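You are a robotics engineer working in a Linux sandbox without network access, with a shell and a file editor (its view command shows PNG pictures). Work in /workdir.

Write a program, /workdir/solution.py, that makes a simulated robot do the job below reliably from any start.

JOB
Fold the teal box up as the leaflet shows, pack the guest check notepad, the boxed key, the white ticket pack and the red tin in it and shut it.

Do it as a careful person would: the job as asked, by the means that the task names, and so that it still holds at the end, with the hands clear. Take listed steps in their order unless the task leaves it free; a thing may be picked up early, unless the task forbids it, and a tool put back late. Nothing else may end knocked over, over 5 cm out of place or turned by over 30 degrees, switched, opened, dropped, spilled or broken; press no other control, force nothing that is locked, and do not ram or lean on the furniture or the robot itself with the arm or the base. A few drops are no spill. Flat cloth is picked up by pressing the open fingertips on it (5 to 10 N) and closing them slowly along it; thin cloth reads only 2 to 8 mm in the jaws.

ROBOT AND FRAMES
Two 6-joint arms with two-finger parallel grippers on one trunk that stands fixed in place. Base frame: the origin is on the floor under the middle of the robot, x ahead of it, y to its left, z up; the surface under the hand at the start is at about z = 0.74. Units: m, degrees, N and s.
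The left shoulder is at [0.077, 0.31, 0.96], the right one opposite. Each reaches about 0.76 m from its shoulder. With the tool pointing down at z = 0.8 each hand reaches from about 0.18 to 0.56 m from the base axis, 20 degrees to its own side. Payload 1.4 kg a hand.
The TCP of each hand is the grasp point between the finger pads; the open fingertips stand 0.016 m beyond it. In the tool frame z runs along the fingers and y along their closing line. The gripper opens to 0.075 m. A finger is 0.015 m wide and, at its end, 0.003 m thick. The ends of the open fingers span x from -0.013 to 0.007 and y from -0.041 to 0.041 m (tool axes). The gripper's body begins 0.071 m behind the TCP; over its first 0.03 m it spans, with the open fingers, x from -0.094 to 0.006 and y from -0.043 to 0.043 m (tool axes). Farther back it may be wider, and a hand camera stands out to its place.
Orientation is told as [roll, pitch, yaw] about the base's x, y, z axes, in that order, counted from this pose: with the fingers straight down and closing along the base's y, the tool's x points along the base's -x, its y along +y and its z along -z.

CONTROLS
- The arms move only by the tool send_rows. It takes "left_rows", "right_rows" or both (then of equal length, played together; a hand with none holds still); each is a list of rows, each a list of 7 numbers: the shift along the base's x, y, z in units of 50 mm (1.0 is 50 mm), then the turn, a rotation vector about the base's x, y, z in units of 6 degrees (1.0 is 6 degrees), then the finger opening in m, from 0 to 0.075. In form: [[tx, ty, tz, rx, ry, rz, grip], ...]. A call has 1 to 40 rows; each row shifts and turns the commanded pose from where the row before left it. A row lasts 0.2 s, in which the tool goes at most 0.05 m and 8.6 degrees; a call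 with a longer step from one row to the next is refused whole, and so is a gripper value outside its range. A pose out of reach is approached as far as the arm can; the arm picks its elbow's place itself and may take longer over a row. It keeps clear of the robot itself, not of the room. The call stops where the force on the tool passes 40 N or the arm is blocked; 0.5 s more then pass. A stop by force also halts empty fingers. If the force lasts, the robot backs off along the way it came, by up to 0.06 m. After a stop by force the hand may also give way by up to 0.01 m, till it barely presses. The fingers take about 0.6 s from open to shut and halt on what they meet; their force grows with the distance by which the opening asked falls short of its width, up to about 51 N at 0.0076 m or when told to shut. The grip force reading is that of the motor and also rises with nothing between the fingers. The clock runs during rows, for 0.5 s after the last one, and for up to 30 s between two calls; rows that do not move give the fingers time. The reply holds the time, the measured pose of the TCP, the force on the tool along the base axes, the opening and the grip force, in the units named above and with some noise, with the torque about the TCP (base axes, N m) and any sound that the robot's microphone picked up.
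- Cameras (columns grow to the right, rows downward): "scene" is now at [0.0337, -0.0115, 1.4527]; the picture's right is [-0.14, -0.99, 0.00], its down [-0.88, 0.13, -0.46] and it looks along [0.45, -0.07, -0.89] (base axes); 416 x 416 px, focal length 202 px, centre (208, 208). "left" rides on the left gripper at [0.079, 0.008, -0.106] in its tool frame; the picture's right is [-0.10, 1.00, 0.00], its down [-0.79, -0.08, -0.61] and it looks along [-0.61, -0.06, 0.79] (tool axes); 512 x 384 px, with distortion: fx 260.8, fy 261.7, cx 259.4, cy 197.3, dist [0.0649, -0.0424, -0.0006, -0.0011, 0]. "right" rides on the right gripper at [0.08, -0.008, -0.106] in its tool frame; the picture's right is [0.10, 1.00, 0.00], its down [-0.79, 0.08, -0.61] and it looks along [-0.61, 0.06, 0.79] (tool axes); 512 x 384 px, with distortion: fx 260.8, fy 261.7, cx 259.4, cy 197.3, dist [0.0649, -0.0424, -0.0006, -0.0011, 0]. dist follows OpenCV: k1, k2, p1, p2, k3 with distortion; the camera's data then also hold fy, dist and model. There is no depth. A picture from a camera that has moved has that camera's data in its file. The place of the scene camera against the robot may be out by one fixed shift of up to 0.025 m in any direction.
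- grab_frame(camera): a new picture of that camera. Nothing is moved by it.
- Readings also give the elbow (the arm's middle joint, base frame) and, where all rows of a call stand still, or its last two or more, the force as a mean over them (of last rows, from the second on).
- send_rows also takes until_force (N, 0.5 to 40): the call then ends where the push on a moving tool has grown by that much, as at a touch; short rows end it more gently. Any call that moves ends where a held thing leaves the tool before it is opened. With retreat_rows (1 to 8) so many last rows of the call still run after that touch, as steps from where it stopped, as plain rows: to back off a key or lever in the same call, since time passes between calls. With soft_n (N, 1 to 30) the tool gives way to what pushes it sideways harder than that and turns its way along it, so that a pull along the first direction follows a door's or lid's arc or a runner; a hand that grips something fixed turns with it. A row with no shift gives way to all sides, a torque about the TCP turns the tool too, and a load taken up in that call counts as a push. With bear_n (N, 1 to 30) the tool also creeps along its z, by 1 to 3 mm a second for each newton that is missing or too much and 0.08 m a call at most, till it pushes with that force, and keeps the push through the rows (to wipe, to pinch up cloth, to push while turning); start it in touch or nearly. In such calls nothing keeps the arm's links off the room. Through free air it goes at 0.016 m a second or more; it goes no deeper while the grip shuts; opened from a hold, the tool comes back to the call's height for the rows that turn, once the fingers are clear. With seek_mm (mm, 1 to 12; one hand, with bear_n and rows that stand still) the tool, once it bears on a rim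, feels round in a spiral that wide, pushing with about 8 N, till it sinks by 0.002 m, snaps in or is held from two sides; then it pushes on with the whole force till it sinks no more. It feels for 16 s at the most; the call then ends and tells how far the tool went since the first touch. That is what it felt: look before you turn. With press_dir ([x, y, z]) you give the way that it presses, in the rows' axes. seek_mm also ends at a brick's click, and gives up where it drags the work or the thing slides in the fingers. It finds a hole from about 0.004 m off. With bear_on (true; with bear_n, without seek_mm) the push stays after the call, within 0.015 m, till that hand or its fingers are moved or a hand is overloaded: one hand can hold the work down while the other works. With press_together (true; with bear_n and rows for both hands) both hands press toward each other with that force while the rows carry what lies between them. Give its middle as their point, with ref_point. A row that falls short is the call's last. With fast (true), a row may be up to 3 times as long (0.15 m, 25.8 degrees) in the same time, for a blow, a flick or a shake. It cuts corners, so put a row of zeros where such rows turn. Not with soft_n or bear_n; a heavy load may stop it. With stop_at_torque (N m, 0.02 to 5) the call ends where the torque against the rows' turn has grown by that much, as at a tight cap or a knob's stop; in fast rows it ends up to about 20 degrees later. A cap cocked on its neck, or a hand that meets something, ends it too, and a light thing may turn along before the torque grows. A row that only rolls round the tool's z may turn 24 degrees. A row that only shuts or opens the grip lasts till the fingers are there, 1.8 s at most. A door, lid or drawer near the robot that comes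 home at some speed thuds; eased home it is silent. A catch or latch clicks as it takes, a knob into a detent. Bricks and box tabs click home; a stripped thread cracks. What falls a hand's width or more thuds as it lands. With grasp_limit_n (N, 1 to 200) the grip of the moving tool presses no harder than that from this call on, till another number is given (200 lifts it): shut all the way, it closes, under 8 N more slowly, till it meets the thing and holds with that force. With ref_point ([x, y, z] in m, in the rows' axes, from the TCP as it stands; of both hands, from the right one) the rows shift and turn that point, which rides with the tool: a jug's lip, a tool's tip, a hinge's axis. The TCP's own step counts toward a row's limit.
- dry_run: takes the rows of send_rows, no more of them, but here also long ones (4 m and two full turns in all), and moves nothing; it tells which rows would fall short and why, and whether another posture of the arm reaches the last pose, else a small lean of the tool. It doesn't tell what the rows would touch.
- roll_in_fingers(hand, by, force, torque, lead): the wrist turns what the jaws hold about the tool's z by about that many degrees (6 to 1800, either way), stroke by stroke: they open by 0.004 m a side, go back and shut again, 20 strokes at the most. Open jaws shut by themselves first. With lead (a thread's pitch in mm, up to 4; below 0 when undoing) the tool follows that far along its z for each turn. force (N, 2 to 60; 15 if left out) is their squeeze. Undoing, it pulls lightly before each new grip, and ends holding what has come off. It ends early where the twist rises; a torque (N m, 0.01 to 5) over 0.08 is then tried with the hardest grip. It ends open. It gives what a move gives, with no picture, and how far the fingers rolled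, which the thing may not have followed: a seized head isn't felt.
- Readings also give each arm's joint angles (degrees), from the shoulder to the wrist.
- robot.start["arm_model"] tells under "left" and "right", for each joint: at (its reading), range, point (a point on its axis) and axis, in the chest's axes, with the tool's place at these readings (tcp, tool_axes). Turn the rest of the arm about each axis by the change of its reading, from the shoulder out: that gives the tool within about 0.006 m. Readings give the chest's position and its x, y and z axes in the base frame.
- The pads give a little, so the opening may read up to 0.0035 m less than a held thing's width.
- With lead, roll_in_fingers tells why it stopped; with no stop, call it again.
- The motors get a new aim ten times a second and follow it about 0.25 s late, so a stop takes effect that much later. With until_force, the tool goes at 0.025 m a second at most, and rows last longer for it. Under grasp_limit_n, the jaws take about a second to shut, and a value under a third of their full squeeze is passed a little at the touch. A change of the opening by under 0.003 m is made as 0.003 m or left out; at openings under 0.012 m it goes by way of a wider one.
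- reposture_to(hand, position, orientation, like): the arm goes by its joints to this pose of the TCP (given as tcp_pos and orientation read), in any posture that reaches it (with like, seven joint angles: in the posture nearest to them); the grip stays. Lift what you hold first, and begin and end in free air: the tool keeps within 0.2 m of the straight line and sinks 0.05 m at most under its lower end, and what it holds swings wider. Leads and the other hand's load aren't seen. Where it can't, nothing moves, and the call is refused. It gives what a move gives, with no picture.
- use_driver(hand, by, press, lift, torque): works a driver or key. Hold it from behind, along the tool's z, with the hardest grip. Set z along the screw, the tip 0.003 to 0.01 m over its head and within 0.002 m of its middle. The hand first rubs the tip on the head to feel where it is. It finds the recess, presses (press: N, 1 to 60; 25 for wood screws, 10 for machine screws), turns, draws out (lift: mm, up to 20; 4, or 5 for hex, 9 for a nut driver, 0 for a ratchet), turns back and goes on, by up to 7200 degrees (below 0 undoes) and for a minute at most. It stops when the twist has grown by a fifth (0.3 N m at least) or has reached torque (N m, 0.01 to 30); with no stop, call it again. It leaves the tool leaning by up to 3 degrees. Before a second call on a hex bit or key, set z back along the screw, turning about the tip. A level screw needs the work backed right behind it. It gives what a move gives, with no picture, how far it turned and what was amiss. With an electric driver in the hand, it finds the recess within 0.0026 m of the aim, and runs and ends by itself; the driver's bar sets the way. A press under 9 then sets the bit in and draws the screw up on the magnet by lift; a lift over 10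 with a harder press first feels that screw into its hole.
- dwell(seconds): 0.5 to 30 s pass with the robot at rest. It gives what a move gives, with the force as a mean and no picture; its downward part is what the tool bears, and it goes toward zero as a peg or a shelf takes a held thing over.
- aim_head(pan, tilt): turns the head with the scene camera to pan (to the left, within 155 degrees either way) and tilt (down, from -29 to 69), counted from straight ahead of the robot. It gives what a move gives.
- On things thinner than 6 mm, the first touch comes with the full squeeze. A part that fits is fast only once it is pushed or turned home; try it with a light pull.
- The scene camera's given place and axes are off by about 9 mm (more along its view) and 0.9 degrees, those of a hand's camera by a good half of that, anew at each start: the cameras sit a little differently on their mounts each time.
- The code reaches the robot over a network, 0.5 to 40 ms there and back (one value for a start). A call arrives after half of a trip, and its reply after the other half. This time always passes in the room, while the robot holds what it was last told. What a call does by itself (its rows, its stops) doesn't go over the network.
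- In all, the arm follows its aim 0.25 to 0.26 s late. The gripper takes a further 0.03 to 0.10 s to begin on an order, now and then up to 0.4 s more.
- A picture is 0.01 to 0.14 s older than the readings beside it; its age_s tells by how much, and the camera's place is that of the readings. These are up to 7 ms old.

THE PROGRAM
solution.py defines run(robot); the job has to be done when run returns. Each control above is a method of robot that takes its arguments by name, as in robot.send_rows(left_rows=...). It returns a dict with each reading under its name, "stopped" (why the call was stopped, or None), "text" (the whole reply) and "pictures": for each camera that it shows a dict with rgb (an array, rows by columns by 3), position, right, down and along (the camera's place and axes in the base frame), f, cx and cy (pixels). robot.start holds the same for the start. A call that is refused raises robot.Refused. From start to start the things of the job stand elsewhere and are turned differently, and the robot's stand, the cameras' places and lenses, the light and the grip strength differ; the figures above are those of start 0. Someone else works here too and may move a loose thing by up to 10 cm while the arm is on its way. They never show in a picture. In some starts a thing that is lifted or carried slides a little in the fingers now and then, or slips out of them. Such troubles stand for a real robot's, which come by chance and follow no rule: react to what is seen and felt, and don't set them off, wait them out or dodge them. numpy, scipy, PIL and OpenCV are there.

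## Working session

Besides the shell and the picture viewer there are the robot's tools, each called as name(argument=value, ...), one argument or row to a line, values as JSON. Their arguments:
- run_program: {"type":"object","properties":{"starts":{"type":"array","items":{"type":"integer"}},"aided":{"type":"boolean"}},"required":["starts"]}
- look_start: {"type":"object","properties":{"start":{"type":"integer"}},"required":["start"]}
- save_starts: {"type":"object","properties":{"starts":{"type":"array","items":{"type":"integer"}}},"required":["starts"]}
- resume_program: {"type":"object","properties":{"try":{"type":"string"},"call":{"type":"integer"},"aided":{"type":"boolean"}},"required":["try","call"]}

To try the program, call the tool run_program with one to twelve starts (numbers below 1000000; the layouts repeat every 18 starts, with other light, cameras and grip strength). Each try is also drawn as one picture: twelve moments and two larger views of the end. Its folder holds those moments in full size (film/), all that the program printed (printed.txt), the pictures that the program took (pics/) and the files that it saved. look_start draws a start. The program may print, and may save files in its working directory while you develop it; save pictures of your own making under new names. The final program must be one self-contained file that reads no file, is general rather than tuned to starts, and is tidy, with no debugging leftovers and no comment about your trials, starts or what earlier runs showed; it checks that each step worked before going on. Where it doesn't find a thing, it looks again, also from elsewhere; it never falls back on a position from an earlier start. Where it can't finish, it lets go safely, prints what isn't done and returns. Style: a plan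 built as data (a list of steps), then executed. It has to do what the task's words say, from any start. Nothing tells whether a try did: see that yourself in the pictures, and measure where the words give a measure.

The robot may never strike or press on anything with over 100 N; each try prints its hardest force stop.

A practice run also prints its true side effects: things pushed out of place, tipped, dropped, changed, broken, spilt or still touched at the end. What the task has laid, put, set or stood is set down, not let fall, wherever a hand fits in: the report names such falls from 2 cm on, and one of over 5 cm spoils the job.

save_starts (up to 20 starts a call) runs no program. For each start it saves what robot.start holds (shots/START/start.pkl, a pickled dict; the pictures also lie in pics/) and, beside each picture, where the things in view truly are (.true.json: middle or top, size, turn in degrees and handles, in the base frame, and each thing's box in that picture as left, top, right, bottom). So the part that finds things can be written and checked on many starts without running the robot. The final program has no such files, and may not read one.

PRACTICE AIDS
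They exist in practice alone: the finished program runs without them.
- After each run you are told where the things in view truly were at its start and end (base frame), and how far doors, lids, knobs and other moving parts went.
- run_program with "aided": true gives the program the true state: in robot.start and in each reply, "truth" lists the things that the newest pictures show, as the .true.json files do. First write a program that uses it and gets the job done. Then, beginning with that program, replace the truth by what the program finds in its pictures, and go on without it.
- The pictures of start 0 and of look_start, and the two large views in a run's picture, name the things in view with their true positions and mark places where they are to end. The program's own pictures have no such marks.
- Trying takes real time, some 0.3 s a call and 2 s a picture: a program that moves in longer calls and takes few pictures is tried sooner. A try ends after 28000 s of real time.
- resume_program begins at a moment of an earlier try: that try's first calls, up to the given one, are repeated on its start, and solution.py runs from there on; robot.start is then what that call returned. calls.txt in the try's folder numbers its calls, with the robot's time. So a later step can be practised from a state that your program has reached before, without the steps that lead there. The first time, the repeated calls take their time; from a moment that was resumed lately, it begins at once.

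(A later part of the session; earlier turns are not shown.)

```bash
cd /workdir; cat src/rig.py src/box.py src/body.py
```

```text
class Failed(Exception):
    """A step that did not come off."""


class Rig:
    """The two arms and the cameras. Its poses are real ones: the motors' readings put right by the calibration."""

    def __init__(self, robot):
        self.robot = robot
        self.reply = robot.start
        self.table, self.head, self.clicks = None, None, 0
        self.forget_calibration()
        self.aim = {h: self.read_pose(h) for h in HANDS}
        self.grip = {h: float(np.clip(self.gap(h), 0, OPEN)) for h in HANDS}

    def forget_calibration(self):
        self.offsets = {h: np.zeros(6) for h in HANDS}
        self.bases = {h: np.eye(4) for h in HANDS}
        self.mounts = {camera: np.eye(4) for camera in (*HANDS, 'scene')}

    def call(self, control, **arguments):
        try:
            self.reply = {**self.reply, 'stopped': None, 'heard': '', **getattr(self.robot, control)(**arguments)}
        except self.robot.Refused as refusal:
            raise Failed(f'{control} was refused: {refusal}') from None
        self.clicks += str(self.reply['heard']).count('click')
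        return self.reply

    def gap(self, hand):
        return self.reply[hand + '_finger_gap']

    def force(self, hand):
        return np.array(self.reply[hand + '_contact_force'])

    def torque(self, hand):
        return np.array(self.reply[hand + '_wrist_torque'])

    def read_pose(self, hand):
        R = Rot.from_euler('xyz', self.reply[hand + '_orientation'], degrees=True).as_matrix()
        return frame(R @ DOWN, self.reply[hand + '_tcp_pos'])

    def to_real(self, hand, T):
        q = inverse(hand, T)
        return self.bases[hand] @ forward(hand, q + sag(q) + self.offsets[hand])

    def motor_angles(self, hand, poses, reach=np.inf):
        q = inverse(hand, inv(self.bases[hand]) @ poses, reach) - self.offsets[hand]
        return q - sag(q)

    def to_motor(self, hand, T):
        """The pose to ask the motors for, held within their range."""
        return forward(hand, np.clip(self.motor_angles(hand, T, REACH), *(Q_RANGE + (.5, -.5)).T))

    def pose(self, hand):
        return self.to_real(hand, self.read_pose(hand))

    def target(self, hand):
        return self.to_real(hand, self.aim[hand])

    def joints(self, hand):
        return inverse(hand, self.pose(hand))

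    def room(self, hand, poses, spare=0.0):
        """By how many degrees poses keep within the arm's range, or by how many millimetres off what stands on the table."""
        room = joint_room(hand, self.motor_angles(hand, poses), spare)
        if self.table is None:
            return room
        return np.minimum(room, 1000 * self.table.clearance(apply_all(poses, HAND_OUTLINE)).min(-1))

    def rows_to(self, stations, step, turn):
        """Cuts the way from the hands' aims through the stations into pieces of one row each."""
        last, rows = {h: self.aim[h] for h in stations[0]}, []
        for station in stations:
            length = max(max(np.linalg.norm(T[:3, 3] - last[h][:3, 3]) / step, np.linalg.norm(turn_between(last[h], T)) / turn)
                         for h, (T, _) in station.items())
            pieces = max(int(np.ceil(length - 1e-6)), 1)
            rows += [{h: (blend(last[h], T, (k + 1) / pieces), gap) for h, (T, gap) in station.items()} for k in range(pieces)]
            last = {h: T for h, (T, _) in station.items()}
        return rows

    def send(self, rows, options):
        """Plays rows. Gives the number of the one in which they were stopped, or None."""
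        arguments = {}
        for h in rows[0]:
            poses = [self.aim[h]] + [row[h][0] for row in rows]
            arguments[h + '_rows'] = [np.r_[(B - A)[:3, 3] / .05, turn_between(A, B) / 6, row[h][1]].tolist()
                                      for A, B, row in zip(poses, poses[1:], rows)]
        reply = self.call('send_rows', **arguments, **options)
        done = len(rows)
        if reply['stopped']:
            done = min(int(re.search(r'row (\d+)|$', reply['stopped'])[1] or done), done)
        for h, (T, gap) in rows[done - 1].items():
            self.aim[h], self.grip[h] = T, gap
        if reply['stopped']:
            self.aim = {h: self.read_pose(h) for h in HANDS}
        for h in rows[0]:
            if reply['stopped'] or f'{h} hand out of reach' in reply['text']:
                self.take_up(h, self.read_pose(h))
        self.reply['stopped'] = reply['stopped']
        return done - 1 if reply['stopped'] else None

    def take_up(self, hand, T):
        """Rows only tell changes, and after a stop it is not known what they start from: this sets the hand's aim outright."""
        self.aim[hand] = T
        with contextlib.suppress(Failed):
            self.call('reposture_to', hand=hand, position=T[:3, 3].tolist(), like=self.reply[hand + '_joint angles'],
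                      orientation=Rot.from_matrix(T[:3, :3] @ DOWN).as_euler('xyz', degrees=True).tolist())

    def move(self, paths, grip=None, step=0.04, turn=7.0, rest=0, **options):
        """Takes the hands through lists of poses, in step with each other. Tells whether they got to the end.

        A hand's grip is one opening, or one for each of its poses."""
        hands, count = {*paths, *(grip or {})}, max(map(len, paths.values()), default=1)
        ways = {h: [self.to_motor(h, T) for T in paths.get(h, ())] or [self.aim[h]] for h in HANDS}
        gaps = {h: np.broadcast_to({**self.grip, **(grip or {})}[h], count) for h in HANDS}
        stations = [{h: (ways[h][min(i, len(ways[h]) - 1)], float(gaps[h][i])) for h in HANDS} for i in range(count)]
        rows = self.rows_to(stations + stations[-1:] * rest, step, turn)
        while rows:
            stop = self.send([{h: row[h] for h in hands} for row in rows[:40]], options)
            if stop is None:
                rows = rows[40:]
            elif 'left the tool' in self.reply['stopped']:
                hands, rows = HANDS, self.rows_to(rows[min(stop + 1, len(rows) - 1):], step, turn)
            else:
                return False
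        return True

    def make_up(self, hand, T):
        """Makes up for what the soft arm has stayed short of a pose, along the table."""
        for _ in range(2):
            miss = (T - self.pose(hand))[:3, 3] * (1, 1, 0)
            if np.linalg.norm(miss) > .002:
                self.move({hand: [shifted(self.target(hand), np.clip(.8 * miss, -.012, .012))]}, rest=1)

    def route(self, hand, T, height):
        """A way through free air: ease off whatever the hand presses on, straight up to a height, over by the joints, straight down."""
        pressing = np.linalg.norm((self.target(hand) - self.pose(hand))[:3, 3]) > .015
        start = self.pose(hand) if pressing else self.target(hand)
        height = min(height, max(start[2, 3], T[2, 3])) if np.linalg.norm((T - start)[:2, 3]) < .04 else height
        up, down = ([shifted(end, EZ * rise) for rise in np.linspace(0, most, int(np.ceil(most / .045)) + 1)]
                    for end in (start, T) for most in [max(height - end[2, 3], 0)])
        a, b = (np.clip(inverse(hand, way[-1], REACH), *Q_RANGE.T) for way in (up, down))
        count = int(max(np.abs(b - a).max() / 7, np.linalg.norm(down[-1][:3, 3] - up[-1][:3, 3]) / .035)) + 1
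        s = np.linspace(0, 1, count + 1)[1:, None]

        def over(reach_first):
            share = s + reach_first * s * (1 - s) * (-1, 1, 1, 1, -1, -1)
            return [shifted(P, EZ * max(height - P[2, 3], 0)) for q in a + (b - a) * share for P in [forward(hand, q)]]

        best = max(map(over, (0, 1, -1)), key=lambda way: self.room(hand, np.array(way[:-1])).min(initial=20) if count > 1 else 0)
        return [start] * 3 * int(pressing) + up[1:] + best[:-1] + down[::-1]

    def travel(self, targets, height=TABLE + .13, **options):
        if not self.move({h: self.route(h, T, height) for h, T in targets.items()}, step=.048, turn=8.4, **options):
            raise Failed(f"an arm was stopped on its way: {self.reply['stopped']}")
        if any(np.linalg.norm((T - self.pose(h))[:3, 3]) > .04 for h, T in targets.items()):
            raise Failed('an arm did not get where it was sent')

    def park_pose(self, hand):
        return frame(rot(EZ, 30 * SIDE[hand]) @ DOWN, [.24, .45 * SIDE[hand], 1.0])

    def park(self, *hands):
        away = [h for h in hands if np.linalg.norm((self.target(h) - self.park_pose(h))[:3, 3]) > .03]
        if away:
            self.travel({h: self.park_pose(h) for h in away}, height=TABLE + .19)

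    def aim_head(self, pan, tilt):
        if self.head != (pan, tilt):
            self.call('aim_head', pan=pan, tilt=tilt)
            self.head = (pan, tilt)

    def look(self, camera):
        view = View(self.call('grab_frame', camera=camera)['pictures'][camera])
        view.camera, view.told = camera, view.T
        view.tool = self.read_pose(camera) if camera in HANDS else None
        view.T = self.camera_pose(view)
        view.free &= 1 - view.covered([BEAM], 3)
        for hand in HANDS:
            parts = arm_parts(hand, self.joints(hand), self.gap(hand))
            view.free &= 1 - view.covered(parts[:FINGER_PARTS + 1] if hand == camera else parts, 4 if camera == 'scene' else 7)
        return view

    def camera_pose(self, view):
        if view.tool is None:
            return view.told @ self.mounts['scene']
        return self.to_real(view.camera, view.tool) @ inv(view.tool) @ view.told @ self.mounts[view.camera]


# The box, in its own frame: origin under the middle of the floor panel, y toward the lid, z up.
CARD = 0.002
HX, HY, WALL = 0.101, 0.0745, 0.055
EAR_Y, EAR_END = 0.0722, 0.1313
LID_Y, LID_END, LID_X = 0.1297, 0.2716, 0.0973
TOP_Y, INNER_Y, INNER_END = -0.1296, -0.134, -0.1873
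WING_X, FLAP_END = 0.1455, 0.3195


def _panels():
    """name: (parent, point on the crease, axis of the crease, outline as it lies flat)."""
    def strip(x0, y0, x1, y1):
        return [(-x0, y0), (x0, y0), (x1, y1), (-x1, y1)]
    P = {'floor': (None, (0, 0), EZ, strip(HX, -HY, HX, HY)),
         'front': ('floor', (0, -HY), -EX, strip(HX, -HY, HX, TOP_Y)),
         'top': ('front', (0, TOP_Y), -EX, strip(.099, TOP_Y, .099, INNER_Y)),
         'inner': ('top', (0, INNER_Y), -EX, strip(.0985, INNER_Y, .0955, INNER_END)),
         'back': ('floor', (0, HY), EX, strip(HX, HY, HX, LID_Y)),
         'lid': ('back', (0, LID_Y), EX, strip(LID_X, LID_Y, LID_X, LID_END)),
         'flap': ('lid', (0, LID_END), EX, strip(.094, LID_END, .081, FLAP_END))}
    wing = [(LID_X, .1335), (.1135, .1405), (.126, .1535), (.137, .170), (WING_X, .189), (WING_X, .2487), (LID_X, .2675)]
    ear = [(.1035, EAR_Y), (.1545, EAR_Y), (.1545, .113), (.144, EAR_END), (.1035, EAR_END)]
    for s, n in ((-1, '-'), (1, '+')):
        P['side' + n] = ('floor', (s * HX, 0), -s * EY, [(s * HX, -EAR_Y), (s * .156, -EAR_Y), (s * .156, EAR_Y), (s * HX, EAR_Y)])
        P['wing' + n] = ('lid', (s * LID_X, 0), -s * EY, [(s * x, y) for x, y in wing])
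        for t, e in ((-1, 'front ear'), (1, 'back ear')):
            P[e + n] = ('side' + n, (0, t * EAR_Y), t * EX, [(s * x, t * y) for x, y in ear])
    return {name: (parent, np.array([*point, CARD / 2]), axis, np.array(outline))
            for name, (parent, point, axis, outline) in P.items()}


PANELS = _panels()
NAMES = list(PANELS)


def carried_by(name):
    """The creases between a panel and the floor."""
    return [] if name == 'floor' else [name] + carried_by(PANELS[name][0])


def depth_inside(outline, xy):
    """How far points lie inside a convex outline; below zero outside it."""
    along = np.roll(outline, -1, 0) - outline
    inward = np.column_stack([-along[:, 1], along[:, 0]]) / np.linalg.norm(along, axis=1)[:, None]
    inward *= np.sign(np.dot(outline.mean(0) - outline[0], inward[0]))
    return (xy @ inward.T - (outline * inward).sum(1)).min(-1)


class Box:
    """Where the box lies and how far each of its creases is bent."""

    def __init__(self, T, angles=None):
        self.T = T
        self.angles = dict.fromkeys(NAMES[1:], 0.0) if angles is None else dict(angles)
        self.frames = {'floor': T}
        for name, (parent, point, axis, _) in list(PANELS.items())[1:]:
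            self.frames[name] = self.frames[parent] @ about(axis, point, self.angles[name])

    def bent(self, angles):
        return Box(self.T, {**self.angles, **angles})

    def at(self, T):
        return Box(T, self.angles)

    def corners(self, name):
        outline = PANELS[name][3]
        return apply(self.frames[name], np.column_stack([outline, np.full(len(outline), CARD / 2)]))

    def hides(self, eye, pts, slack=0.004):
        """Which points have card between them and the eye."""
        hidden = np.zeros(len(pts), bool)
        far = np.linalg.norm(pts - eye, axis=1)
        for name, F in self.frames.items():
            e, P = apply(inv(F), eye), apply(inv(F), pts)
            s = (CARD / 2 - e[2]) / (P[:, 2] - e[2] + 1e-12)
            hidden |= (s > 0) & ((1 - s) * far > slack) & (depth_inside(PANELS[name][3], e[:2] + s[:, None] * (P - e)[:, :2]) > 0)
        return hidden


OPEN, TIP = 0.075, 0.016
FINGER_PARTS = 8
STIFFNESS = np.array([80, 80, 80, 10, 10, 10.0])


def tip_pose(R, point, y=0.0):
    """The tool pose that has the end of the fingers, y off their middle, at a point."""
    return frame(R, np.asarray(point) - R @ np.array([0, y, TIP]))


def block(xs, ys, zs):
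    return np.array([[x, y, z] for x in xs for y in ys for z in zs])


def loaded(hand, T, force, spot=(0, 0, TIP)):
    """The pose to ask for so that the soft arm, standing at T, presses there with a spot of its hand."""
    q = inverse(hand, T)
    nudged = apply_all(forward(hand, q + np.vstack([np.zeros(6), .01 * np.eye(6)])), np.array([spot]))[:, 0]
    give = np.degrees((nudged[1:] - nudged[0]) @ force / np.radians(.01) / STIFFNESS)
    depth = np.linalg.norm((nudged[1:] - nudged[0]).T @ give / .01)
    return forward(hand, q + give / max(1, abs(give).max() / 11, depth / .08)) @ inv(forward(hand, q)) @ T


BEAM = block((-.1, .175), (-.45, .45), (.79, .887))
HAND_EXTREMES = np.vstack([[.084, 0, -.122], block((-.005,), (-.043, .043), (-.016,)),
                           block((-.086, 0), (-.055, .055), (-.06,)), block((-.041,), (-.018, .018), (-.171,))])


def off_trunk(hand, T):
    """By how many millimetres the hand keeps off the beam that carries the arms, and off its own shoulder."""
    x, y, z = np.moveaxis(apply_all(T, HAND_EXTREMES), -1, 0)
    return 1000 * np.minimum(np.maximum(x - .182, z - .887), np.maximum(np.hypot(x - .06, y - .3 * SIDE[hand]) - .088, z - 1.03)).min(-1)


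def joint_room(hand, q, spare):
    """By how many degrees joint angles keep within the arm's limits, or by how many millimetres beyond a spare off the robot itself."""
    limits = np.minimum(q - Q_RANGE[:, 0], Q_RANGE[:, 1] - q).min(-1)
    return np.min([limits, 77 - q[..., 0], 197 - q[..., 2] - abs(q[..., 3]), off_trunk(hand, forward(hand, q)) - spare], 0)


def hand_parts(gap):
    """Corners of the convex parts of a hand, in its tool frame."""
    slices = [(.016, -.005, .003), (0, -.016, .0045), (-.025, -.041, .012), (-.05, -.062, .026), (-.069, -.062, .026)]
    fingers = [np.vstack([block((x, .007), (s * gap / 2, s * (gap / 2 + thick)), (z,)) for z, x, thick in pair])
               for s in (-1, 1) for pair in zip(slices, slices[1:])]
    return fingers + [block((-.094, .007), (-.045, .045), (-.069, -.10)), block((-.08, -.008), (-.036, .036), (-.10, -.2)),
                      block((-.01, .075), (-.012, .012), (-.11, -.135)), block((.062, .102), (-.03, .03), (-.095, -.135))]


def arm_parts(hand, q, gap):
    """Corners of the convex parts of a whole arm, in the base frame."""
    links, (points, _) = link_frames(hand, q), joint_lines(hand)
    shoulder, elbow, wrist, _, hub = (apply(links[j], points[j]) for j in (1, 2, 3, 4, 5))
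    motor = apply(links[3], points[4] + [.07, 0, 0])
    ball = np.vstack([np.eye(3), -np.eye(3), block((-.6, .6), (-.6, .6), (-.6, .6))])
    rods = [np.vstack([a + ball * r, b + ball * r])
            for a, b, r in ((shoulder, elbow, .055), (elbow, wrist, .06), (wrist, hub, .05), (hub, motor, .045))]
    return [apply(forward(hand, q), part) for part in hand_parts(gap)] + rods


HAND_OUTLINE = np.vstack([block((0,), (-.04, .04), (TIP,)), block((-.094, .007), (-.045, .045), (-.069,)),
                          block((.102,), (-.03, .03), (-.095, -.135)), block((-.08,), (-.036, .036), (-.2,))])


@functools.lru_cache(None)
def hand_faces(gap):
    return [ConvexHull(part).equations for part in hand_parts(gap)]


def hand_clearance(T, gap, points):
    """About how far the hand keeps from a cloud of points."""
    P = apply(inv(T), points)
    P = P[np.linalg.norm(P - [0, 0, -.09], axis=1) < .17]
    return min((P @ E[:, :3].T + E[:, 3]).max(1).min() for E in hand_faces(round(gap, 3))) if len(P) else .03


def clear_of(points, poses, gap):
    """By how many millimetres the hand keeps off the points, and its body off the table, in all these poses."""
    return 1000 * min(min(hand_clearance(T, gap, points), apply(T, HAND_OUTLINE[2:])[:, 2].min() - TABLE - .012) for T in poses)
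```

```bash
cd /workdir; cat src/pack.py
```

```text
# Where the things go: two on the floor of the box, the small ones on top of them.
SLOTS = {NOTEPAD: (0, .033, CARD), KEY: (0, -.025, CARD), TICKETS: (0, -.025, CARD + THICK), TIN: (0, .033, CARD + THICK)}


def top_points(name):
    length, width = SIZES[name]
    return block(np.linspace(-.5, .5, int(length / .01) + 2) * length, np.linspace(-.5, .5, 4) * width, (THICK,))


def inside(box, T):
    x, y, _ = apply(inv(box.T), T[:3, 3])
    return box.angles['front'] > 80 and abs(x) < HX and abs(y) < HY


def stowed(box, name, T):
    """Whether a thing lies in the tray and leaves room for the wings and the flap."""
    x, y, _ = apply(inv(box.T) @ T, top_points(name)).T
    return inside(box, T) and abs(x).max() < .092 and -.061 < y.min() and y.max() < HY + .004


def search(job, name, view, middle, span):
    """The best match for a thing near a point, on the table and in the tray, and its score."""
    table, mat, box = job.rig.table, job.mats[view.camera], job.box

    def in_tray(points):
        return (abs(apply(inv(box.T), points)[..., :2]) < (HX - .012, HY - .012)).all(-1) & (box.angles['front'] > 80)

    def off_table(points):
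        return 9 * ((table.inset(points) < -.005) | (points[..., 0] > .78) | in_tray(points)) + .4 * table.read(table.clutter, points)

    finds = [find_thing(view, mat, box, name, np.array([*middle[:2], TABLE]), span, off_table)]
    if box.angles['front'] > 80:
        finds.append(find_thing(view, mat, box, name, box.T[:3, 3] + SLOTS[name][2] * EZ, HX, lambda points: 9 * ~in_tray(points) - .25))
    note('spot', job, name, view, finds)
    return max(finds, key=lambda find: find[1])


def spot(job, name, hand):
    """Looks for a thing from the hand over it. Notes where it is, and tells whether it was seen."""
    T, score = search(job, name, job.rig.look(hand), job.things[name][:3, 3], .12)
    if score > .7:
        job.things[name] = T
    return score > .7


def overviews(rig):
    """Pictures of the whole table: from the head, then from the hands."""
    for pan, tilt in HEAD_POSES:
        rig.aim_head(pan, tilt)
        yield rig.look('scene')
    for hand, y in (('left', .15), ('right', -.2)):
        for x, lean in ((.36, 0), (.46, 25)):
            rig.travel({hand: frame(leaning(hand, (x, y), lean, 0, 0), (x, y, 1.0))}, grip={hand: OPEN}, rest=2)
            yield rig.look(hand)
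        rig.park(hand)


def locate(job, name):
    """Finds a thing anywhere on the table, looking from one place after the other till it is sure."""
    job.rig.park(*HANDS)
    finds = []
    for view in overviews(job.rig):
        finds.append(search(job, name, view, (.48, -.08), .42))
        if finds[-1][1] > 1.05:
            break
    job.rig.park(*HANDS)
    job.rig.aim_head(*HEAD_POSES[0])
    T, score = max(finds, key=lambda find: find[1])
    if score < .8:
        raise Failed(f'the {name} was not found')
    job.things[name] = T


def grip_ways(name, hand):
    """The ways to take a thing across its width, in its own frame."""
    spare = max(SIZES[name][0] / 2 - .022, 0)
    for slant, along, spin in itertools.product(range(-30, 31, 10), {0, -spare / 2, spare / 2}, range(0, 360, 30 if name == TIN else 180)):
        G = tip_pose(rot(EZ, spin) @ rot(EY, -slant) @ DOWN, [along, 0, .002 + .007 * np.sin(np.radians(abs(slant)))])
        yield Way(slant, hand, [G, shifted(G, .06 * EZ)], abs(slant) / 5 + 200 * abs(along))


def drag_ways(job, name, shift):
    """The ways to hook the shut fingers over a thing's far edge, or to set them on its top, and draw it along."""
    start, points = job.things[name], around(job, name)
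    half = np.min(np.array(SIZES[name]) / 2 / (abs(unit(shift) @ start[:3, :2]) + 1e-6))
    for hand, beyond, lean, spin in itertools.product(HANDS, (.006, -.004, -.012), (10, 30, 42, 49, 55), (90, -90, 0)):
        point = start[:3, 3] - unit(shift) * ((SIZES[name][0] / 2 if name == TIN else half) + beyond) + (THICK - .004 * (beyond > 0)) * EZ
        T = tip_pose(leaning(hand, point, lean, 0, spin), point)
        poses = [T, shifted(T, .04 * EZ), shifted(T, shift)]
        yield Way(None, hand, poses, lean / 20 - 400 * beyond, clear_of(points, poses, 0))


def around(job, name):
    """Points of the box and of the other things."""
    return np.vstack([rim_points(job.box, above=.008)] + [apply(T, top_points(n)) for n, T in job.things.items() if n != name])


def open_spots(job, name, box_places, margin):
    """Places on the table for a thing that keep off the other things and off the box at all these places."""
    table = job.rig.table
    spots = np.array([level(x, y, yaw) for x in np.arange(table.front + .04, .62, .025)
                      for y in np.arange(-.16, table.left - .03, .025) for yaw in range(0, 360, 30)])
    points = apply_all(spots, top_points(name))
    taken = table.distance([job.box.at(T).corners(n) for T in box_places for n in NAMES] + [footprint(n, T) for n, T in job.things.items() if n != name])
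    return spots[(table.read(taken, points).min(1) > margin) & (table.inset(points).min(1) > .015) & (table.clearance(points).min(1) > .02)]


def plan_carry(job, name, goals, worths):
    """The best way to carry a thing to one of the goals, and that goal; or None."""
    start, points, width = job.things[name], around(job, name), SIZES[name][1]
    options = []
    for way in (way for hand in HANDS for way in grip_ways(name, hand) if len(goals)):
        first = job.merit(way, start[None])[0]
        if first > -50 and clear_of(points, start @ way.poses, opening(name)) > 0:
            merits = np.minimum(job.merit(way, goals), first) + worths
            options += [(merits[k], way, goals[k]) for k in np.argsort(-merits)[:6] if merits[k] > -50]
    for merit, way, goal in sorted(options, key=lambda option: -option[0]):
        if clear_of(points, [shifted(goal @ way.poses[0], z * EZ) for z in (0, .03, .06)], width + .006) > -4:
            note('carry', job, name, merit, way, goal)
            return way, goal


def opening(name):
    return min(SIZES[name][1] + .024, OPEN)


def fly(job, hand, T, **options):
    """Takes a hand to a pose, as low as the box lets it."""
    rims = rim_points(job.box)
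    track = np.array(job.rig.route(hand, T, TABLE + .07))[:, :2, 3]
    near = np.linalg.norm(rims[:, None, :2] - track, axis=2).min(1) < .13
    job.rig.travel({hand: T}, height=rims[near, 2].max(initial=TABLE + .025) + .05, rest=2, **options)


def approach(job, name, hand, T, gap):
    """Brings the hand over a thing and looks again. Gives how the thing lies against where it was thought to lie, or None
    if it has gone. Where the head has twice seen it and the hand twice has not, the head is believed."""
    rig, before = job.rig, job.things[name]
    rig.park(*(other for other in HANDS if other != hand))
    fly(job, hand, T, grip={hand: gap})
    if not spot(job, name, hand):
        again = np.linalg.norm(job.missed.get(name, np.inf) - before[:3, 3]) < .015
        job.missed[name] = before[:3, 3]
        return (np.zeros(3), 0) if again else None
    change, job.things[name] = inv(before) @ job.things[name], before
    turn = 0 if name == TIN else (yaw_of(change) + 90) % 180 - 90
    if np.linalg.norm(change[:2, 3]) < .04 and abs(turn) < 15:
        return change[:3, 3], turn


def lower(job, hand, T, beyond):
    job.rig.move({hand: [shifted(T, .015 * EZ)]}, step=.025)
    job.rig.move({hand: [shifted(T, -beyond * EZ)]}, step=.006, rest=2)


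def set_down(job, name, way, goal):
    rig, hand = job.rig, way.hand
    fly(job, hand, goal @ way.poses[1])
    if inside(job.box, goal):
        slot = inv(job.box.T) @ goal
        job.observe(hand)
        goal = job.box.T @ slot
        if rig.room(hand, goal @ way.poses).min() < 0:
            raise Failed('the box is no longer within reach')
        fly(job, hand, goal @ way.poses[1])
    if rig.gap(hand) < SIZES[name][1] - .006:
        return False
    T = goal @ way.poses[0]
    lower(job, hand, T, .006)
    rig.move({}, grip={hand: min(rig.gap(hand) + .009, OPEN)}, rest=1)
    job.things[name] = goal
    rig.move({hand: [shifted(T, z * EZ) for z in (.02, .09)]}, step=.03, rest=2)
    return spot(job, name, hand)


def carry(job, name, way, goal):
    """Picks a thing up and sets it down at the goal. Tells whether it is known where the thing lies afterwards."""
    rig, hand, width = job.rig, way.hand, SIZES[name][1]
    seen = approach(job, name, hand, job.things[name] @ way.poses[1], opening(name))
    if seen is None:
        return False
    (shift, turn), ahead = seen, unit(way.poses[0][:3, 0] * (1, 1, 0))
    doubtful = np.clip(np.dot(shift, ahead), *np.array([-.001, .001]) * abs(way.how))
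    start = job.things[name] = job.things[name] @ frame(rot(EZ, turn), shift - doubtful * ahead)
    T = start @ way.poses[0]
    rig.move({hand: [shifted(T, .05 * EZ)]})
    lower(job, hand, T, .002)
    rig.move({}, grip={hand: 0}, grasp_limit_n=25, rest=2)
    if abs(rig.gap(hand) - width + .001) > .005:
        rig.move({}, grip={hand: opening(name)}, rest=1)
        return False
    try:
        return set_down(job, name, way, goal)
    except Failed:
        if abs(rig.gap(hand) - width + .001) < .005:
            set_down(job, name, way, start)
        raise


def drag(job, name):
    """Draws a thing that no hand can grip to where one can."""
    rig, table, start = job.rig, job.rig.table, job.things[name]
    taken = table.distance([job.box.corners(n) for n in NAMES] + [footprint(n, T) for n, T in job.things.items() if n != name])
    goals = np.array([shifted(start, [*polar(far, bearing), 0]) for far in (.03, .06, .09, .12, .16) for bearing in range(0, 360, 15)])
    swept = np.concatenate([apply_all(start + share * (goals - start), top_points(name)) for share in (.33, .66, 1)], axis=1)
    room = np.minimum(table.read(taken, swept).min(1), table.clearance(swept[:, -len(top_points(name)):]).min(1))
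    worths = np.max([job.merit(way, goals) for hand in HANDS for way in grip_ways(name, hand)], 0) + 300 * np.minimum(room, .025)
    worths -= 20 * np.linalg.norm((goals - start)[:, :2, 3], axis=1) + 100 * (table.inset(goals[:, :3, 3]) < .04)
    shift = (goals[worths.argmax()] - start)[:3, 3]
    way = job.best(drag_ways(job, name, shift), f'the {name}')
    seen = approach(job, name, way.hand, way.poses[1], .03)
    if seen is not None:
        T = shifted(way.poses[0], start[:3, :3] @ seen[0] / 2)
        rig.move({}, grip={way.hand: 0}, grasp_limit_n=25)
        lower(job, way.hand, T, .002)
        path = [shifted(T, share * (shift + .01 * unit(shift))) for share in np.linspace(0, 1, 6)]
        rig.move({way.hand: [loaded(way.hand, P, 2 * unit(shift) - 5 * EZ) for P in path]}, step=.012, rest=2)
        rig.move({way.hand: [shifted(rig.pose(way.hand), z * EZ - .004 * unit(shift)) for z in (.005, .07)]})
    return False


def shift_thing(job, name, *choices):
    """Carries a thing to the first choice of (goals, their worths) that can be reached, or else draws it nearer."""
    plan = next(filter(None, (plan_carry(job, name, *choice()) for choice in choices)), None)
    if not (carry(job, name, *plan) if plan else drag(job, name)):
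        locate(job, name)


def clear_away(job, box_places):
    """Sets aside the things that lie on the box or too near it at any of these places."""
    table = job.rig.table
    swept = table.distance([job.box.at(T).corners(n) for T in box_places for n in NAMES])

    def in_the_way(name):
        return name in job.loose_things() and table.read(swept, apply(job.things[name], top_points(name))).min() < .004

    def aside():
        spots = open_spots(job, name, [job.box.T, *box_places], .018)
        effort = 10 * np.linalg.norm((spots - job.things[name])[:, :2, 3], axis=1) + 50 * np.maximum(spots[:, 0, 3] - .46, 0)
        return spots, 60 * np.minimum(table.read(swept, spots[:, :3, 3]), .12) - effort

    for name in filter(in_the_way, SLOTS):
        locate(job, name)
        for _ in range(4):
            if in_the_way(name):
                shift_thing(job, name, aside)
        job.rig.park(*HANDS)
        job.observe()


def slots(box, name):
    return np.array([box.T @ frame(rot(EZ, turn), SLOTS[name]) for turn in range(0, 360, 30 if name == TIN else 180)])


def pack_ways(box, name):
    return [Way(way, 'right', slot @ way.poses, way.cost) for slot in slots(box, name) for way in grip_ways(name, 'right') if way.cost < 3]


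def pack(job, name):
    """Puts a thing in the box, by way of a place between the arms if the hand that reaches it does not reach the box."""
    def home():
        return slots(job.box, name), 0

    def between():
        spots = open_spots(job, name, [job.box.T], .035)
        spots = spots[spots[:, 1, 3] < .13]
        ways = {way.how for way in pack_ways(job.box, name) if job.merit(way)[0] > 0}
        onward = np.max([np.full(len(spots), -99)] + [job.merit(way, spots) for way in ways], 0)
        tall = rim_points(job.box, above=.03)
        return spots, onward + 100 * np.minimum(np.linalg.norm(spots[:, None, :2, 3] - tall[:, :2], axis=2).min(1), .15)

    job.rig.park(*HANDS)
    job.observe()
    lay_ready(job)
    locate(job, name)
    for _ in range(8):
        if stowed(job.box, name, job.things[name]):
            return
        shift_thing(job, name, home, between)
    raise Failed(f'the {name} did not get into the box')
```

```bash
cd /workdir; ls runs | tail -12; for s in 20 23 30 33 25; do echo == $s; grep -n "STEP 16" -A40 runs/071_start$s/dev.txt | cut -c1-170 | grep -E "tuck|pushed|lowered|see|choose|FAIL" | head -22; done
```

```text
068_start25
068_start27
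068_start30
068_start33
069_start30
070_start27
071_start20
071_start23
071_start25
071_start27
071_start30
071_start33
== 20
243-#739   see (0.414,-0.384,23) shares [0.5]  err [ 0 -1  1] wing-:78>77/94 back ear+:91>91/83
244-#739  choose the lid right front along 0.000 slant 25 flip -1 cost 5.0 room 99 merit 7.0
245-#742   see right (0.413,-0.380,20) shares [0.47]  err [ 1  4 -2] wing-:78>78/94 back ear+:91>88/83
247-#744    front pushed [-45 116  30 122] lean 4.6 gap 74.9 0.0 F [-2  0  1] 0.02 back:22 wing-:94 back ear+:83 (0.415,-0.387,22)
248-#746   see right (0.417,-0.387,22) shares [0.62, 0.22, 0.22, 0.19, 0.21] [78, -15, -18, -21, -24] err [ 2 -1  0] back:88>89/90 lid:62>61/60 wing-:78>79/94 back ear+:9
249-#746  choose the back wall left  cost 0.3 room 99 merit 8.5
250-#750    front tuck [-43 114  10 115] lean 0.4 gap 53.0 0.1 F [-1  0  0] 0.01 wing-:94 back ear+:83 (0.415,-0.387,22)
251-#752    front tuck [-45 113   7 104] lean -9.1 gap 53.0 0.0 F [-2  0  0] -0.04 wing-:94 back ear+:83 (0.415,-0.387,22)
252-#754    front tuck [-47 111   1  95] lean -18.9 gap 50.2 0.1 F [ 0 -1  1] -0.04 flap:80 wing-:94 back ear+:83 (0.415,-0.387,22)
253-#756    front tuck [-46 109 -10  93] lean -23.5 gap 39.6 0.4 F [0 0 1] -0.08 lid:66 flap:95 wing-:94 back ear+:83 (0.415,-0.389,21)
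254-#758    front tuck [-45 106 -16  93] lean -24.5 gap 32.4 0.5 F [2 1 1] 0.01 lid:69 flap:104 wing-:94 back ear+:83 (0.415,-0.389,21)
255-#760    front tuck [-41  93 -13  77] lean -29.5 gap 32.4 1.2 F [1 0 0] -0.03 lid:77 flap:102 wing-:94 back ear+:83 (0.415,-0.388,21)
256-#762    front tuck [-38  77  -9  63] lean -27.1 gap 32.6 2.1 F [2 1 1] 0.03 lid:84 flap:93 wing-:94 back ear+:83 (0.415,-0.388,21)
257-#764    front tuck [-47  76   1  69] lean -8.5 gap 48.5 0.0 F [1 1 0] 0.01 lid:84 flap:93 wing-:94 back ear+:83 (0.415,-0.388,21)
258-#766    front tuck [-48  75  17  86] lean 9.0 gap 65.5 0.3 F [1 1 0] 0.04 lid:85 flap:93 wing-:94 back ear+:83 (0.415,-0.388,21)
259-#769    front lowered [-45  60  19  73] lean 11.8 gap 65.5 0.0 F [0 0 1] -0.01 lid:93 flap:87 wing-:94 back ear+:83 (0.415,-0.388,21)
260-#775   see right (0.414,-0.386,22) shares [0.39, 0.29, 0.36, 0.39, 0.38, 0.34, 0.31, 0.37, 0.59] [24, 13, 10, 33, 42, 40, 31, 11, 83] err [0 2 1] back:88>90/88 lid:62
== 23
261-#798   see (0.419,-0.372,21) shares [0.5]  err [-4  0  1] wing-:78>78/94 back ear+:91>90/84
262-#798  choose the lid right front along 0.000 slant 15 flip -1 cost 3.0 room 99 merit 9.0
263-#801   see right (0.423,-0.373,20) shares [0.61]  err [-1 -2  0] wing-:78>78/94 back ear+:91>91/84
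265-#804    front pushed [-44 113  30 119] lean 4.5 gap 74.9 0.1 F [-2  0  0] 0.03 wing-:94 back ear+:84 (0.423,-0.372,20)
266-#806   see right (0.423,-0.374,21) shares [0.59, 0.17, 0.19, 0.16, 0.2] [70, -72, -20, -39, -30] err [-1 -2  1] back:88>91/90 lid:62>63/63 wing-:78>79/94 back ear+:91
267-#806  choose the back wall left  cost 0.3 room 99 merit 9.7
268-#810    front tuck [-42 111  12 111] lean 0.1 gap 53.4 0.1 F [0 1 0] -0.01 wing-:94 back ear+:84 (0.423,-0.372,20)
269-#812    front tuck [-44 109   8 101] lean -8.9 gap 53.4 0.7 F [-1 -1  1] -0.02 wing-:94 back ear+:84 (0.423,-0.372,20)
270-#814    front tuck [-45 108   2  91] lean -19.0 gap 50.3 0.1 F [-1  0  1] -0.02 lid:66 flap:76 wing-:94 back ear+:84 (0.423,-0.372,20)
271-#816    front tuck [-43 104  -9  89] lean -23.4 gap 37.6 0.0 F [-1 -1  0] -0.03 lid:69 flap:91 wing-:94 back ear+:84 (0.423,-0.372,20)
272-#818    front tuck [-42 103 -13  89] lean -24.5 gap 32.1 0.9 F [ 1 -1  1] -0.05 lid:70 flap:98 wing-:94 back ear+:84 (0.423,-0.374,21)
273-#820    front tuck [-39  88 -11  72] lean -29.3 gap 32.1 1.8 F [ 0 -1  1] -0.05 lid:79 flap:98 wing-:94 back ear+:84 (0.423,-0.374,21)
274-#822    front tuck [-37  75  -9  60] lean -27.5 gap 31.9 0.3 F [2 0 1] -0.01 lid:86 flap:92 wing-:94 back ear+:84 (0.423,-0.374,21)
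275-#824    front tuck [-45  73   2  66] lean -8.5 gap 47.9 0.2 F [1 0 0] 0.07 lid:86 flap:92 wing-:94 back ear+:84 (0.423,-0.374,21)
276-#826    front tuck [-45  72  21  83] lean 9.2 gap 65.9 0.2 F [1 0 0] 0.05 lid:86 flap:92 wing-:94 back ear+:84 (0.423,-0.374,21)
277-#829    front lowered [-43  57  22  71] lean 11.9 gap 65.9 0.1 F [ 0 -1  1] 0.11 lid:94 flap:86 wing-:94 back ear+:84 (0.423,-0.374,21)
278-#835   see right (0.423,-0.382,20) shares [0.3, 0.27, 0.31, 0.38, 0.37, 0.39, 0.3, 0.31, 0.45] [13, 4, 4, 37, 47, 49, 27, 8, 55] err [-3 -7 -1] back:88>90/88 lid:62>8
== 30
251-#759   see (0.383,-0.353,19) shares [0.74]  err [-2  0  0] 
252-#759  choose the lid right front along 0.000 slant 15 flip -1 cost 3.0 room 99 merit 9.0
253-#762   see right (0.384,-0.355,19) shares [0.72]  err [-1 -2  0] 
255-#764    front pushed [-44 114  31 121] lean 4.6 gap 75.0 0.1 F [-1 -1  1] 0.01 wing+:94 (0.386,-0.359,20)
256-#766   see right (0.384,-0.358,20) shares [0.7, 0.17, 0.16, 0.19, 0.15] [97, -81, -33, -20, -67] err [-1  2  0] back:88>90/90 lid:62>61/61
257-#766  choose the back wall left  cost 0.0 room 99 merit 12.0
258-#770    front tuck [-43 113  10 114] lean 0.4 gap 53.2 0.1 F [-1  0  0] -0.00 wing+:94 (0.386,-0.359,20)
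259-#772    front tuck [-45 111   8 102] lean -9.1 gap 53.2 0.1 F [0 0 0] 0.01 wing+:94 (0.386,-0.359,20)
260-#774    front tuck [-46 110   1  94] lean -18.7 gap 50.3 0.6 F [ 0 -1  1] -0.06 flap:78 wing+:94 (0.386,-0.359,20)
261-#776    front tuck [-46 106 -10  91] lean -23.3 gap 39.8 0.7 F [1 0 1] -0.03 lid:67 flap:93 wing+:94 (0.386,-0.359,20)
262-#778    front tuck [-45 104 -15  91] lean -24.3 gap 32.3 0.0 F [1 0 1] -0.05 lid:70 flap:100 wing+:94 (0.386,-0.360,20)
263-#780    front tuck [-41  91 -13  75] lean -29.1 gap 32.4 1.4 F [ 0 -2  1] -0.05 lid:77 flap:100 wing+:94 (0.386,-0.360,20)
264-#782    front tuck [-38  76  -9  61] lean -27.1 gap 32.3 0.2 F [ 3 -1  1] -0.02 lid:84 flap:93 (0.386,-0.360,20)
265-#784    front tuck [-45  75   3  69] lean -8.0 gap 48.0 0.1 F [1 0 0] -0.01 lid:84 flap:93 (0.386,-0.360,20)
266-#786    front tuck [-45  75  20  86] lean 9.8 gap 66.0 0.0 F [0 0 0] -0.01 lid:84 flap:93 (0.386,-0.360,20)
267-#789    front lowered [-43  59  21  73] lean 12.2 gap 66.0 0.0 F [1 0 1] 0.02 lid:93 flap:87 (0.386,-0.360,20)
268-#795   see right (0.383,-0.361,19) shares [0.42, 0.28, 0.44, 0.33, 0.31, 0.32, 0.28, 0.29, 0.64] [32, 7, 36, 17, 14, 19, 12, 7, 87] err [-3  0 -1] back:88>89/88 lid:6
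== 33
266-#779   see (0.428,-0.295,30) shares [0.54]  err [-2  0  0] wing-:85>88/93
267-#779  choose the lid right front along 0.000 slant 15 flip -1 cost 3.0 room 99 merit 9.0
268-#782   see right (0.429,-0.295,30) shares [0.67]  err [-1  0  0] wing-:85>85/93
270-#784    front pushed [-45 115  30 121] lean 4.2 gap 74.9 0.1 F [-3 -2  0] -0.01 wing-:93 (0.430,-0.294,30)
271-#786   see right (0.429,-0.294,31) shares [0.6, 0.14, 0.17, 0.14, 0.18] [77, -81, -29, -34, -36] err [0 1 1] back:88>91/90 lid:62>61/62 wing-:85>87/93
272-#786  choose the back wall left  cost 0.0 room 99 merit 12.0
273-#790    front tuck [-41 114  13 114] lean 0.6 gap 54.1 0.0 F [-1  0  1] 0.01 wing-:93 (0.430,-0.294,30)
274-#792    front tuck [-44 111   9 103] lean -9.1 gap 54.1 0.2 F [-1 -1  0] 0.02 wing-:93 (0.430,-0.294,30)
275-#794    front tuck [-45 109   3  92] lean -19.2 gap 51.0 0.0 F [-1  0  1] -0.06 flap:71 wing-:93 (0.430,-0.294,30)
276-#796    front tuck [-45 107  -9  91] lean -23.9 gap 39.0 0.3 F [ 0 -1  1] -0.07 lid:68 flap:84 wing-:93 (0.430,-0.294,30)
277-#798    front tuck [-43 105 -14  92] lean -24.8 gap 32.8 0.1 F [1 0 0] -0.05 lid:72 flap:86 wing-:93 (0.430,-0.294,30)
278-#800    front tuck [-40  99 -11  82] lean -29.4 gap 33.0 1.2 F [ 1 -1  3] -0.06 lid:75 flap:86 wing-:93 (0.430,-0.294,30)
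279-#802    front tuck [-39  97 -10  81] lean -28.3 gap 33.0 1.9 F [ 4 -1  9] 0.06 lid:75 flap:86 wing-:93 (0.430,-0.294,30)
280-#804    front tuck [-43  75   4  68] lean -8.0 gap 47.6 0.0 F [1 0 0] 0.03 lid:83 wing-:93 (0.430,-0.294,30)
281-#806    front tuck [-44  75  20  85] lean 9.4 gap 65.5 0.0 F [0 0 0] 0.02 lid:82 wing-:93 (0.430,-0.294,30)
282-#809    front lowered [-42  64  22  77] lean 11.8 gap 65.5 0.0 F [-1 -1  4] 0.14 lid:87 flap:36 wing-:93 (0.430,-0.294,30)
283-#815   see right (0.431,-0.296,30) shares [0.6, 0.15, 0.6, 0.23, 0.16, 0.19, 0.16, 0.46, 0.3] [61, -87, 63, -5, -35, -17, -68, 40, 15] err [ 0 -2  0] back:88>83/84 li
284-#816 FAILED the lid did not stay shut
285-#817   see (0.440,-0.303,31) shares [0.56]  err [  3 -14   1] flap:61>59/50 wing-:85>85/93
286-#818   see (0.441,-0.304,32) shares [0.54]  err [  4 -15   2] flap:61>60/50 wing-:85>85/93
287-#818  choose the lid right front along 0.000 slant 25 flip -1 cost 5.0 room 99 merit 7.0
288-#821   see right (0.437,-0.301,37) shares [0.35]  err [  2 -10   7] flap:61>61/50 wing-:85>85/93
== 25
262-#806   see (0.423,-0.335,31) shares [0.63]  err [-1 -1  0] wing-:80>80/90
263-#806  choose the lid right front along 0.000 slant 25 flip -1 cost 5.0 room 99 merit 7.0
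264-#809   see right (0.424,-0.336,31) shares [0.8]  err [ 0 -2  0] wing-:80>80/90
266-#811    front pushed [-44 117  30 122] lean 4.3 gap 74.9 0.5 F [-1  0  0] 0.06 wing-:90 (0.423,-0.334,31)
267-#813   see right (0.425,-0.333,31) shares [0.65, 0.18, 0.2, 0.24, 0.22] [82, -71, -28, 6, -26] err [3 0 0] back:88>90/90 lid:62>63/62 wing-:80>83/90
268-#813  choose the back wall left  cost 0.0 room 99 merit 12.0
269-#817    front tuck [-42 117  12 118] lean 0.5 gap 53.8 0.0 F [2 1 0] 0.02 wing-:90 (0.423,-0.334,31)
270-#819    front tuck [-45 115   9 106] lean -9.0 gap 54.1 0.2 F [-2  0  0] -0.04 wing-:90 (0.423,-0.334,31)
271-#821    front tuck [-46 112   2  96] lean -18.9 gap 51.0 0.2 F [-1  0  0] -0.04 flap:74 wing-:90 (0.423,-0.334,31)
272-#823    front tuck [-45 111  -9  95] lean -23.5 gap 39.0 0.3 F [0 0 1] -0.07 flap:86 wing-:90 (0.423,-0.334,31)
273-#825    front tuck [-44 109 -13  95] lean -24.6 gap 33.5 0.2 F [0 0 0] -0.09 lid:68 flap:92 wing-:90 (0.423,-0.334,31)
274-#827    front tuck [-40 101 -12  85] lean -29.5 gap 32.8 0.7 F [ 0 -1  3] -0.03 lid:73 flap:92 wing-:90 (0.423,-0.334,31)
275-#829    front tuck [-40  99 -11  84] lean -28.2 gap 33.0 1.9 F [ 0 -1  7] 0.07 lid:74 flap:91 wing-:90 (0.423,-0.334,31)
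276-#831    front tuck [-44  79   4  72] lean -8.1 gap 48.1 0.1 F [ 1  0 -1] 0.03 lid:81 wing-:90 (0.423,-0.334,31)
277-#833    front tuck [-44  79  21  89] lean 9.3 gap 66.0 0.2 F [ 1  0 -1] 0.02 lid:80 wing-:90 (0.423,-0.334,31)
278-#836    front lowered [-42  65  22  79] lean 11.9 gap 66.0 0.1 F [-2 -1  4] 0.12 lid:87 flap:37 wing-:90 (0.423,-0.334,31)
279-#842   see right (0.426,-0.334,32) shares [0.66, 0.21, 0.66, 0.27, 0.19, 0.17, 0.22, 0.47, 0.33] [69, -43, 69, 3, -16, -24, -32, 37, 32] err [ 3 -1  1] back:88>84/84 
280-#843 FAILED the lid did not stay shut
281-#844   see (0.436,-0.344,33) shares [0.7]  err [  6 -15   2] flap:61>59/50 wing-:80>81/90
282-#845   see (0.437,-0.345,33) shares [0.64]  err [  7 -17   2] flap:61>60/50 wing-:80>80/90
283-#845  choose the lid right front along 0.000 slant 25 flip -1 cost 5.0 room 99 merit 7.0
284-#848   see right (0.436,-0.340,37) shares [0.49]  err [  8 -12   6] flap:61>61/50 wing-:80>81/90
```

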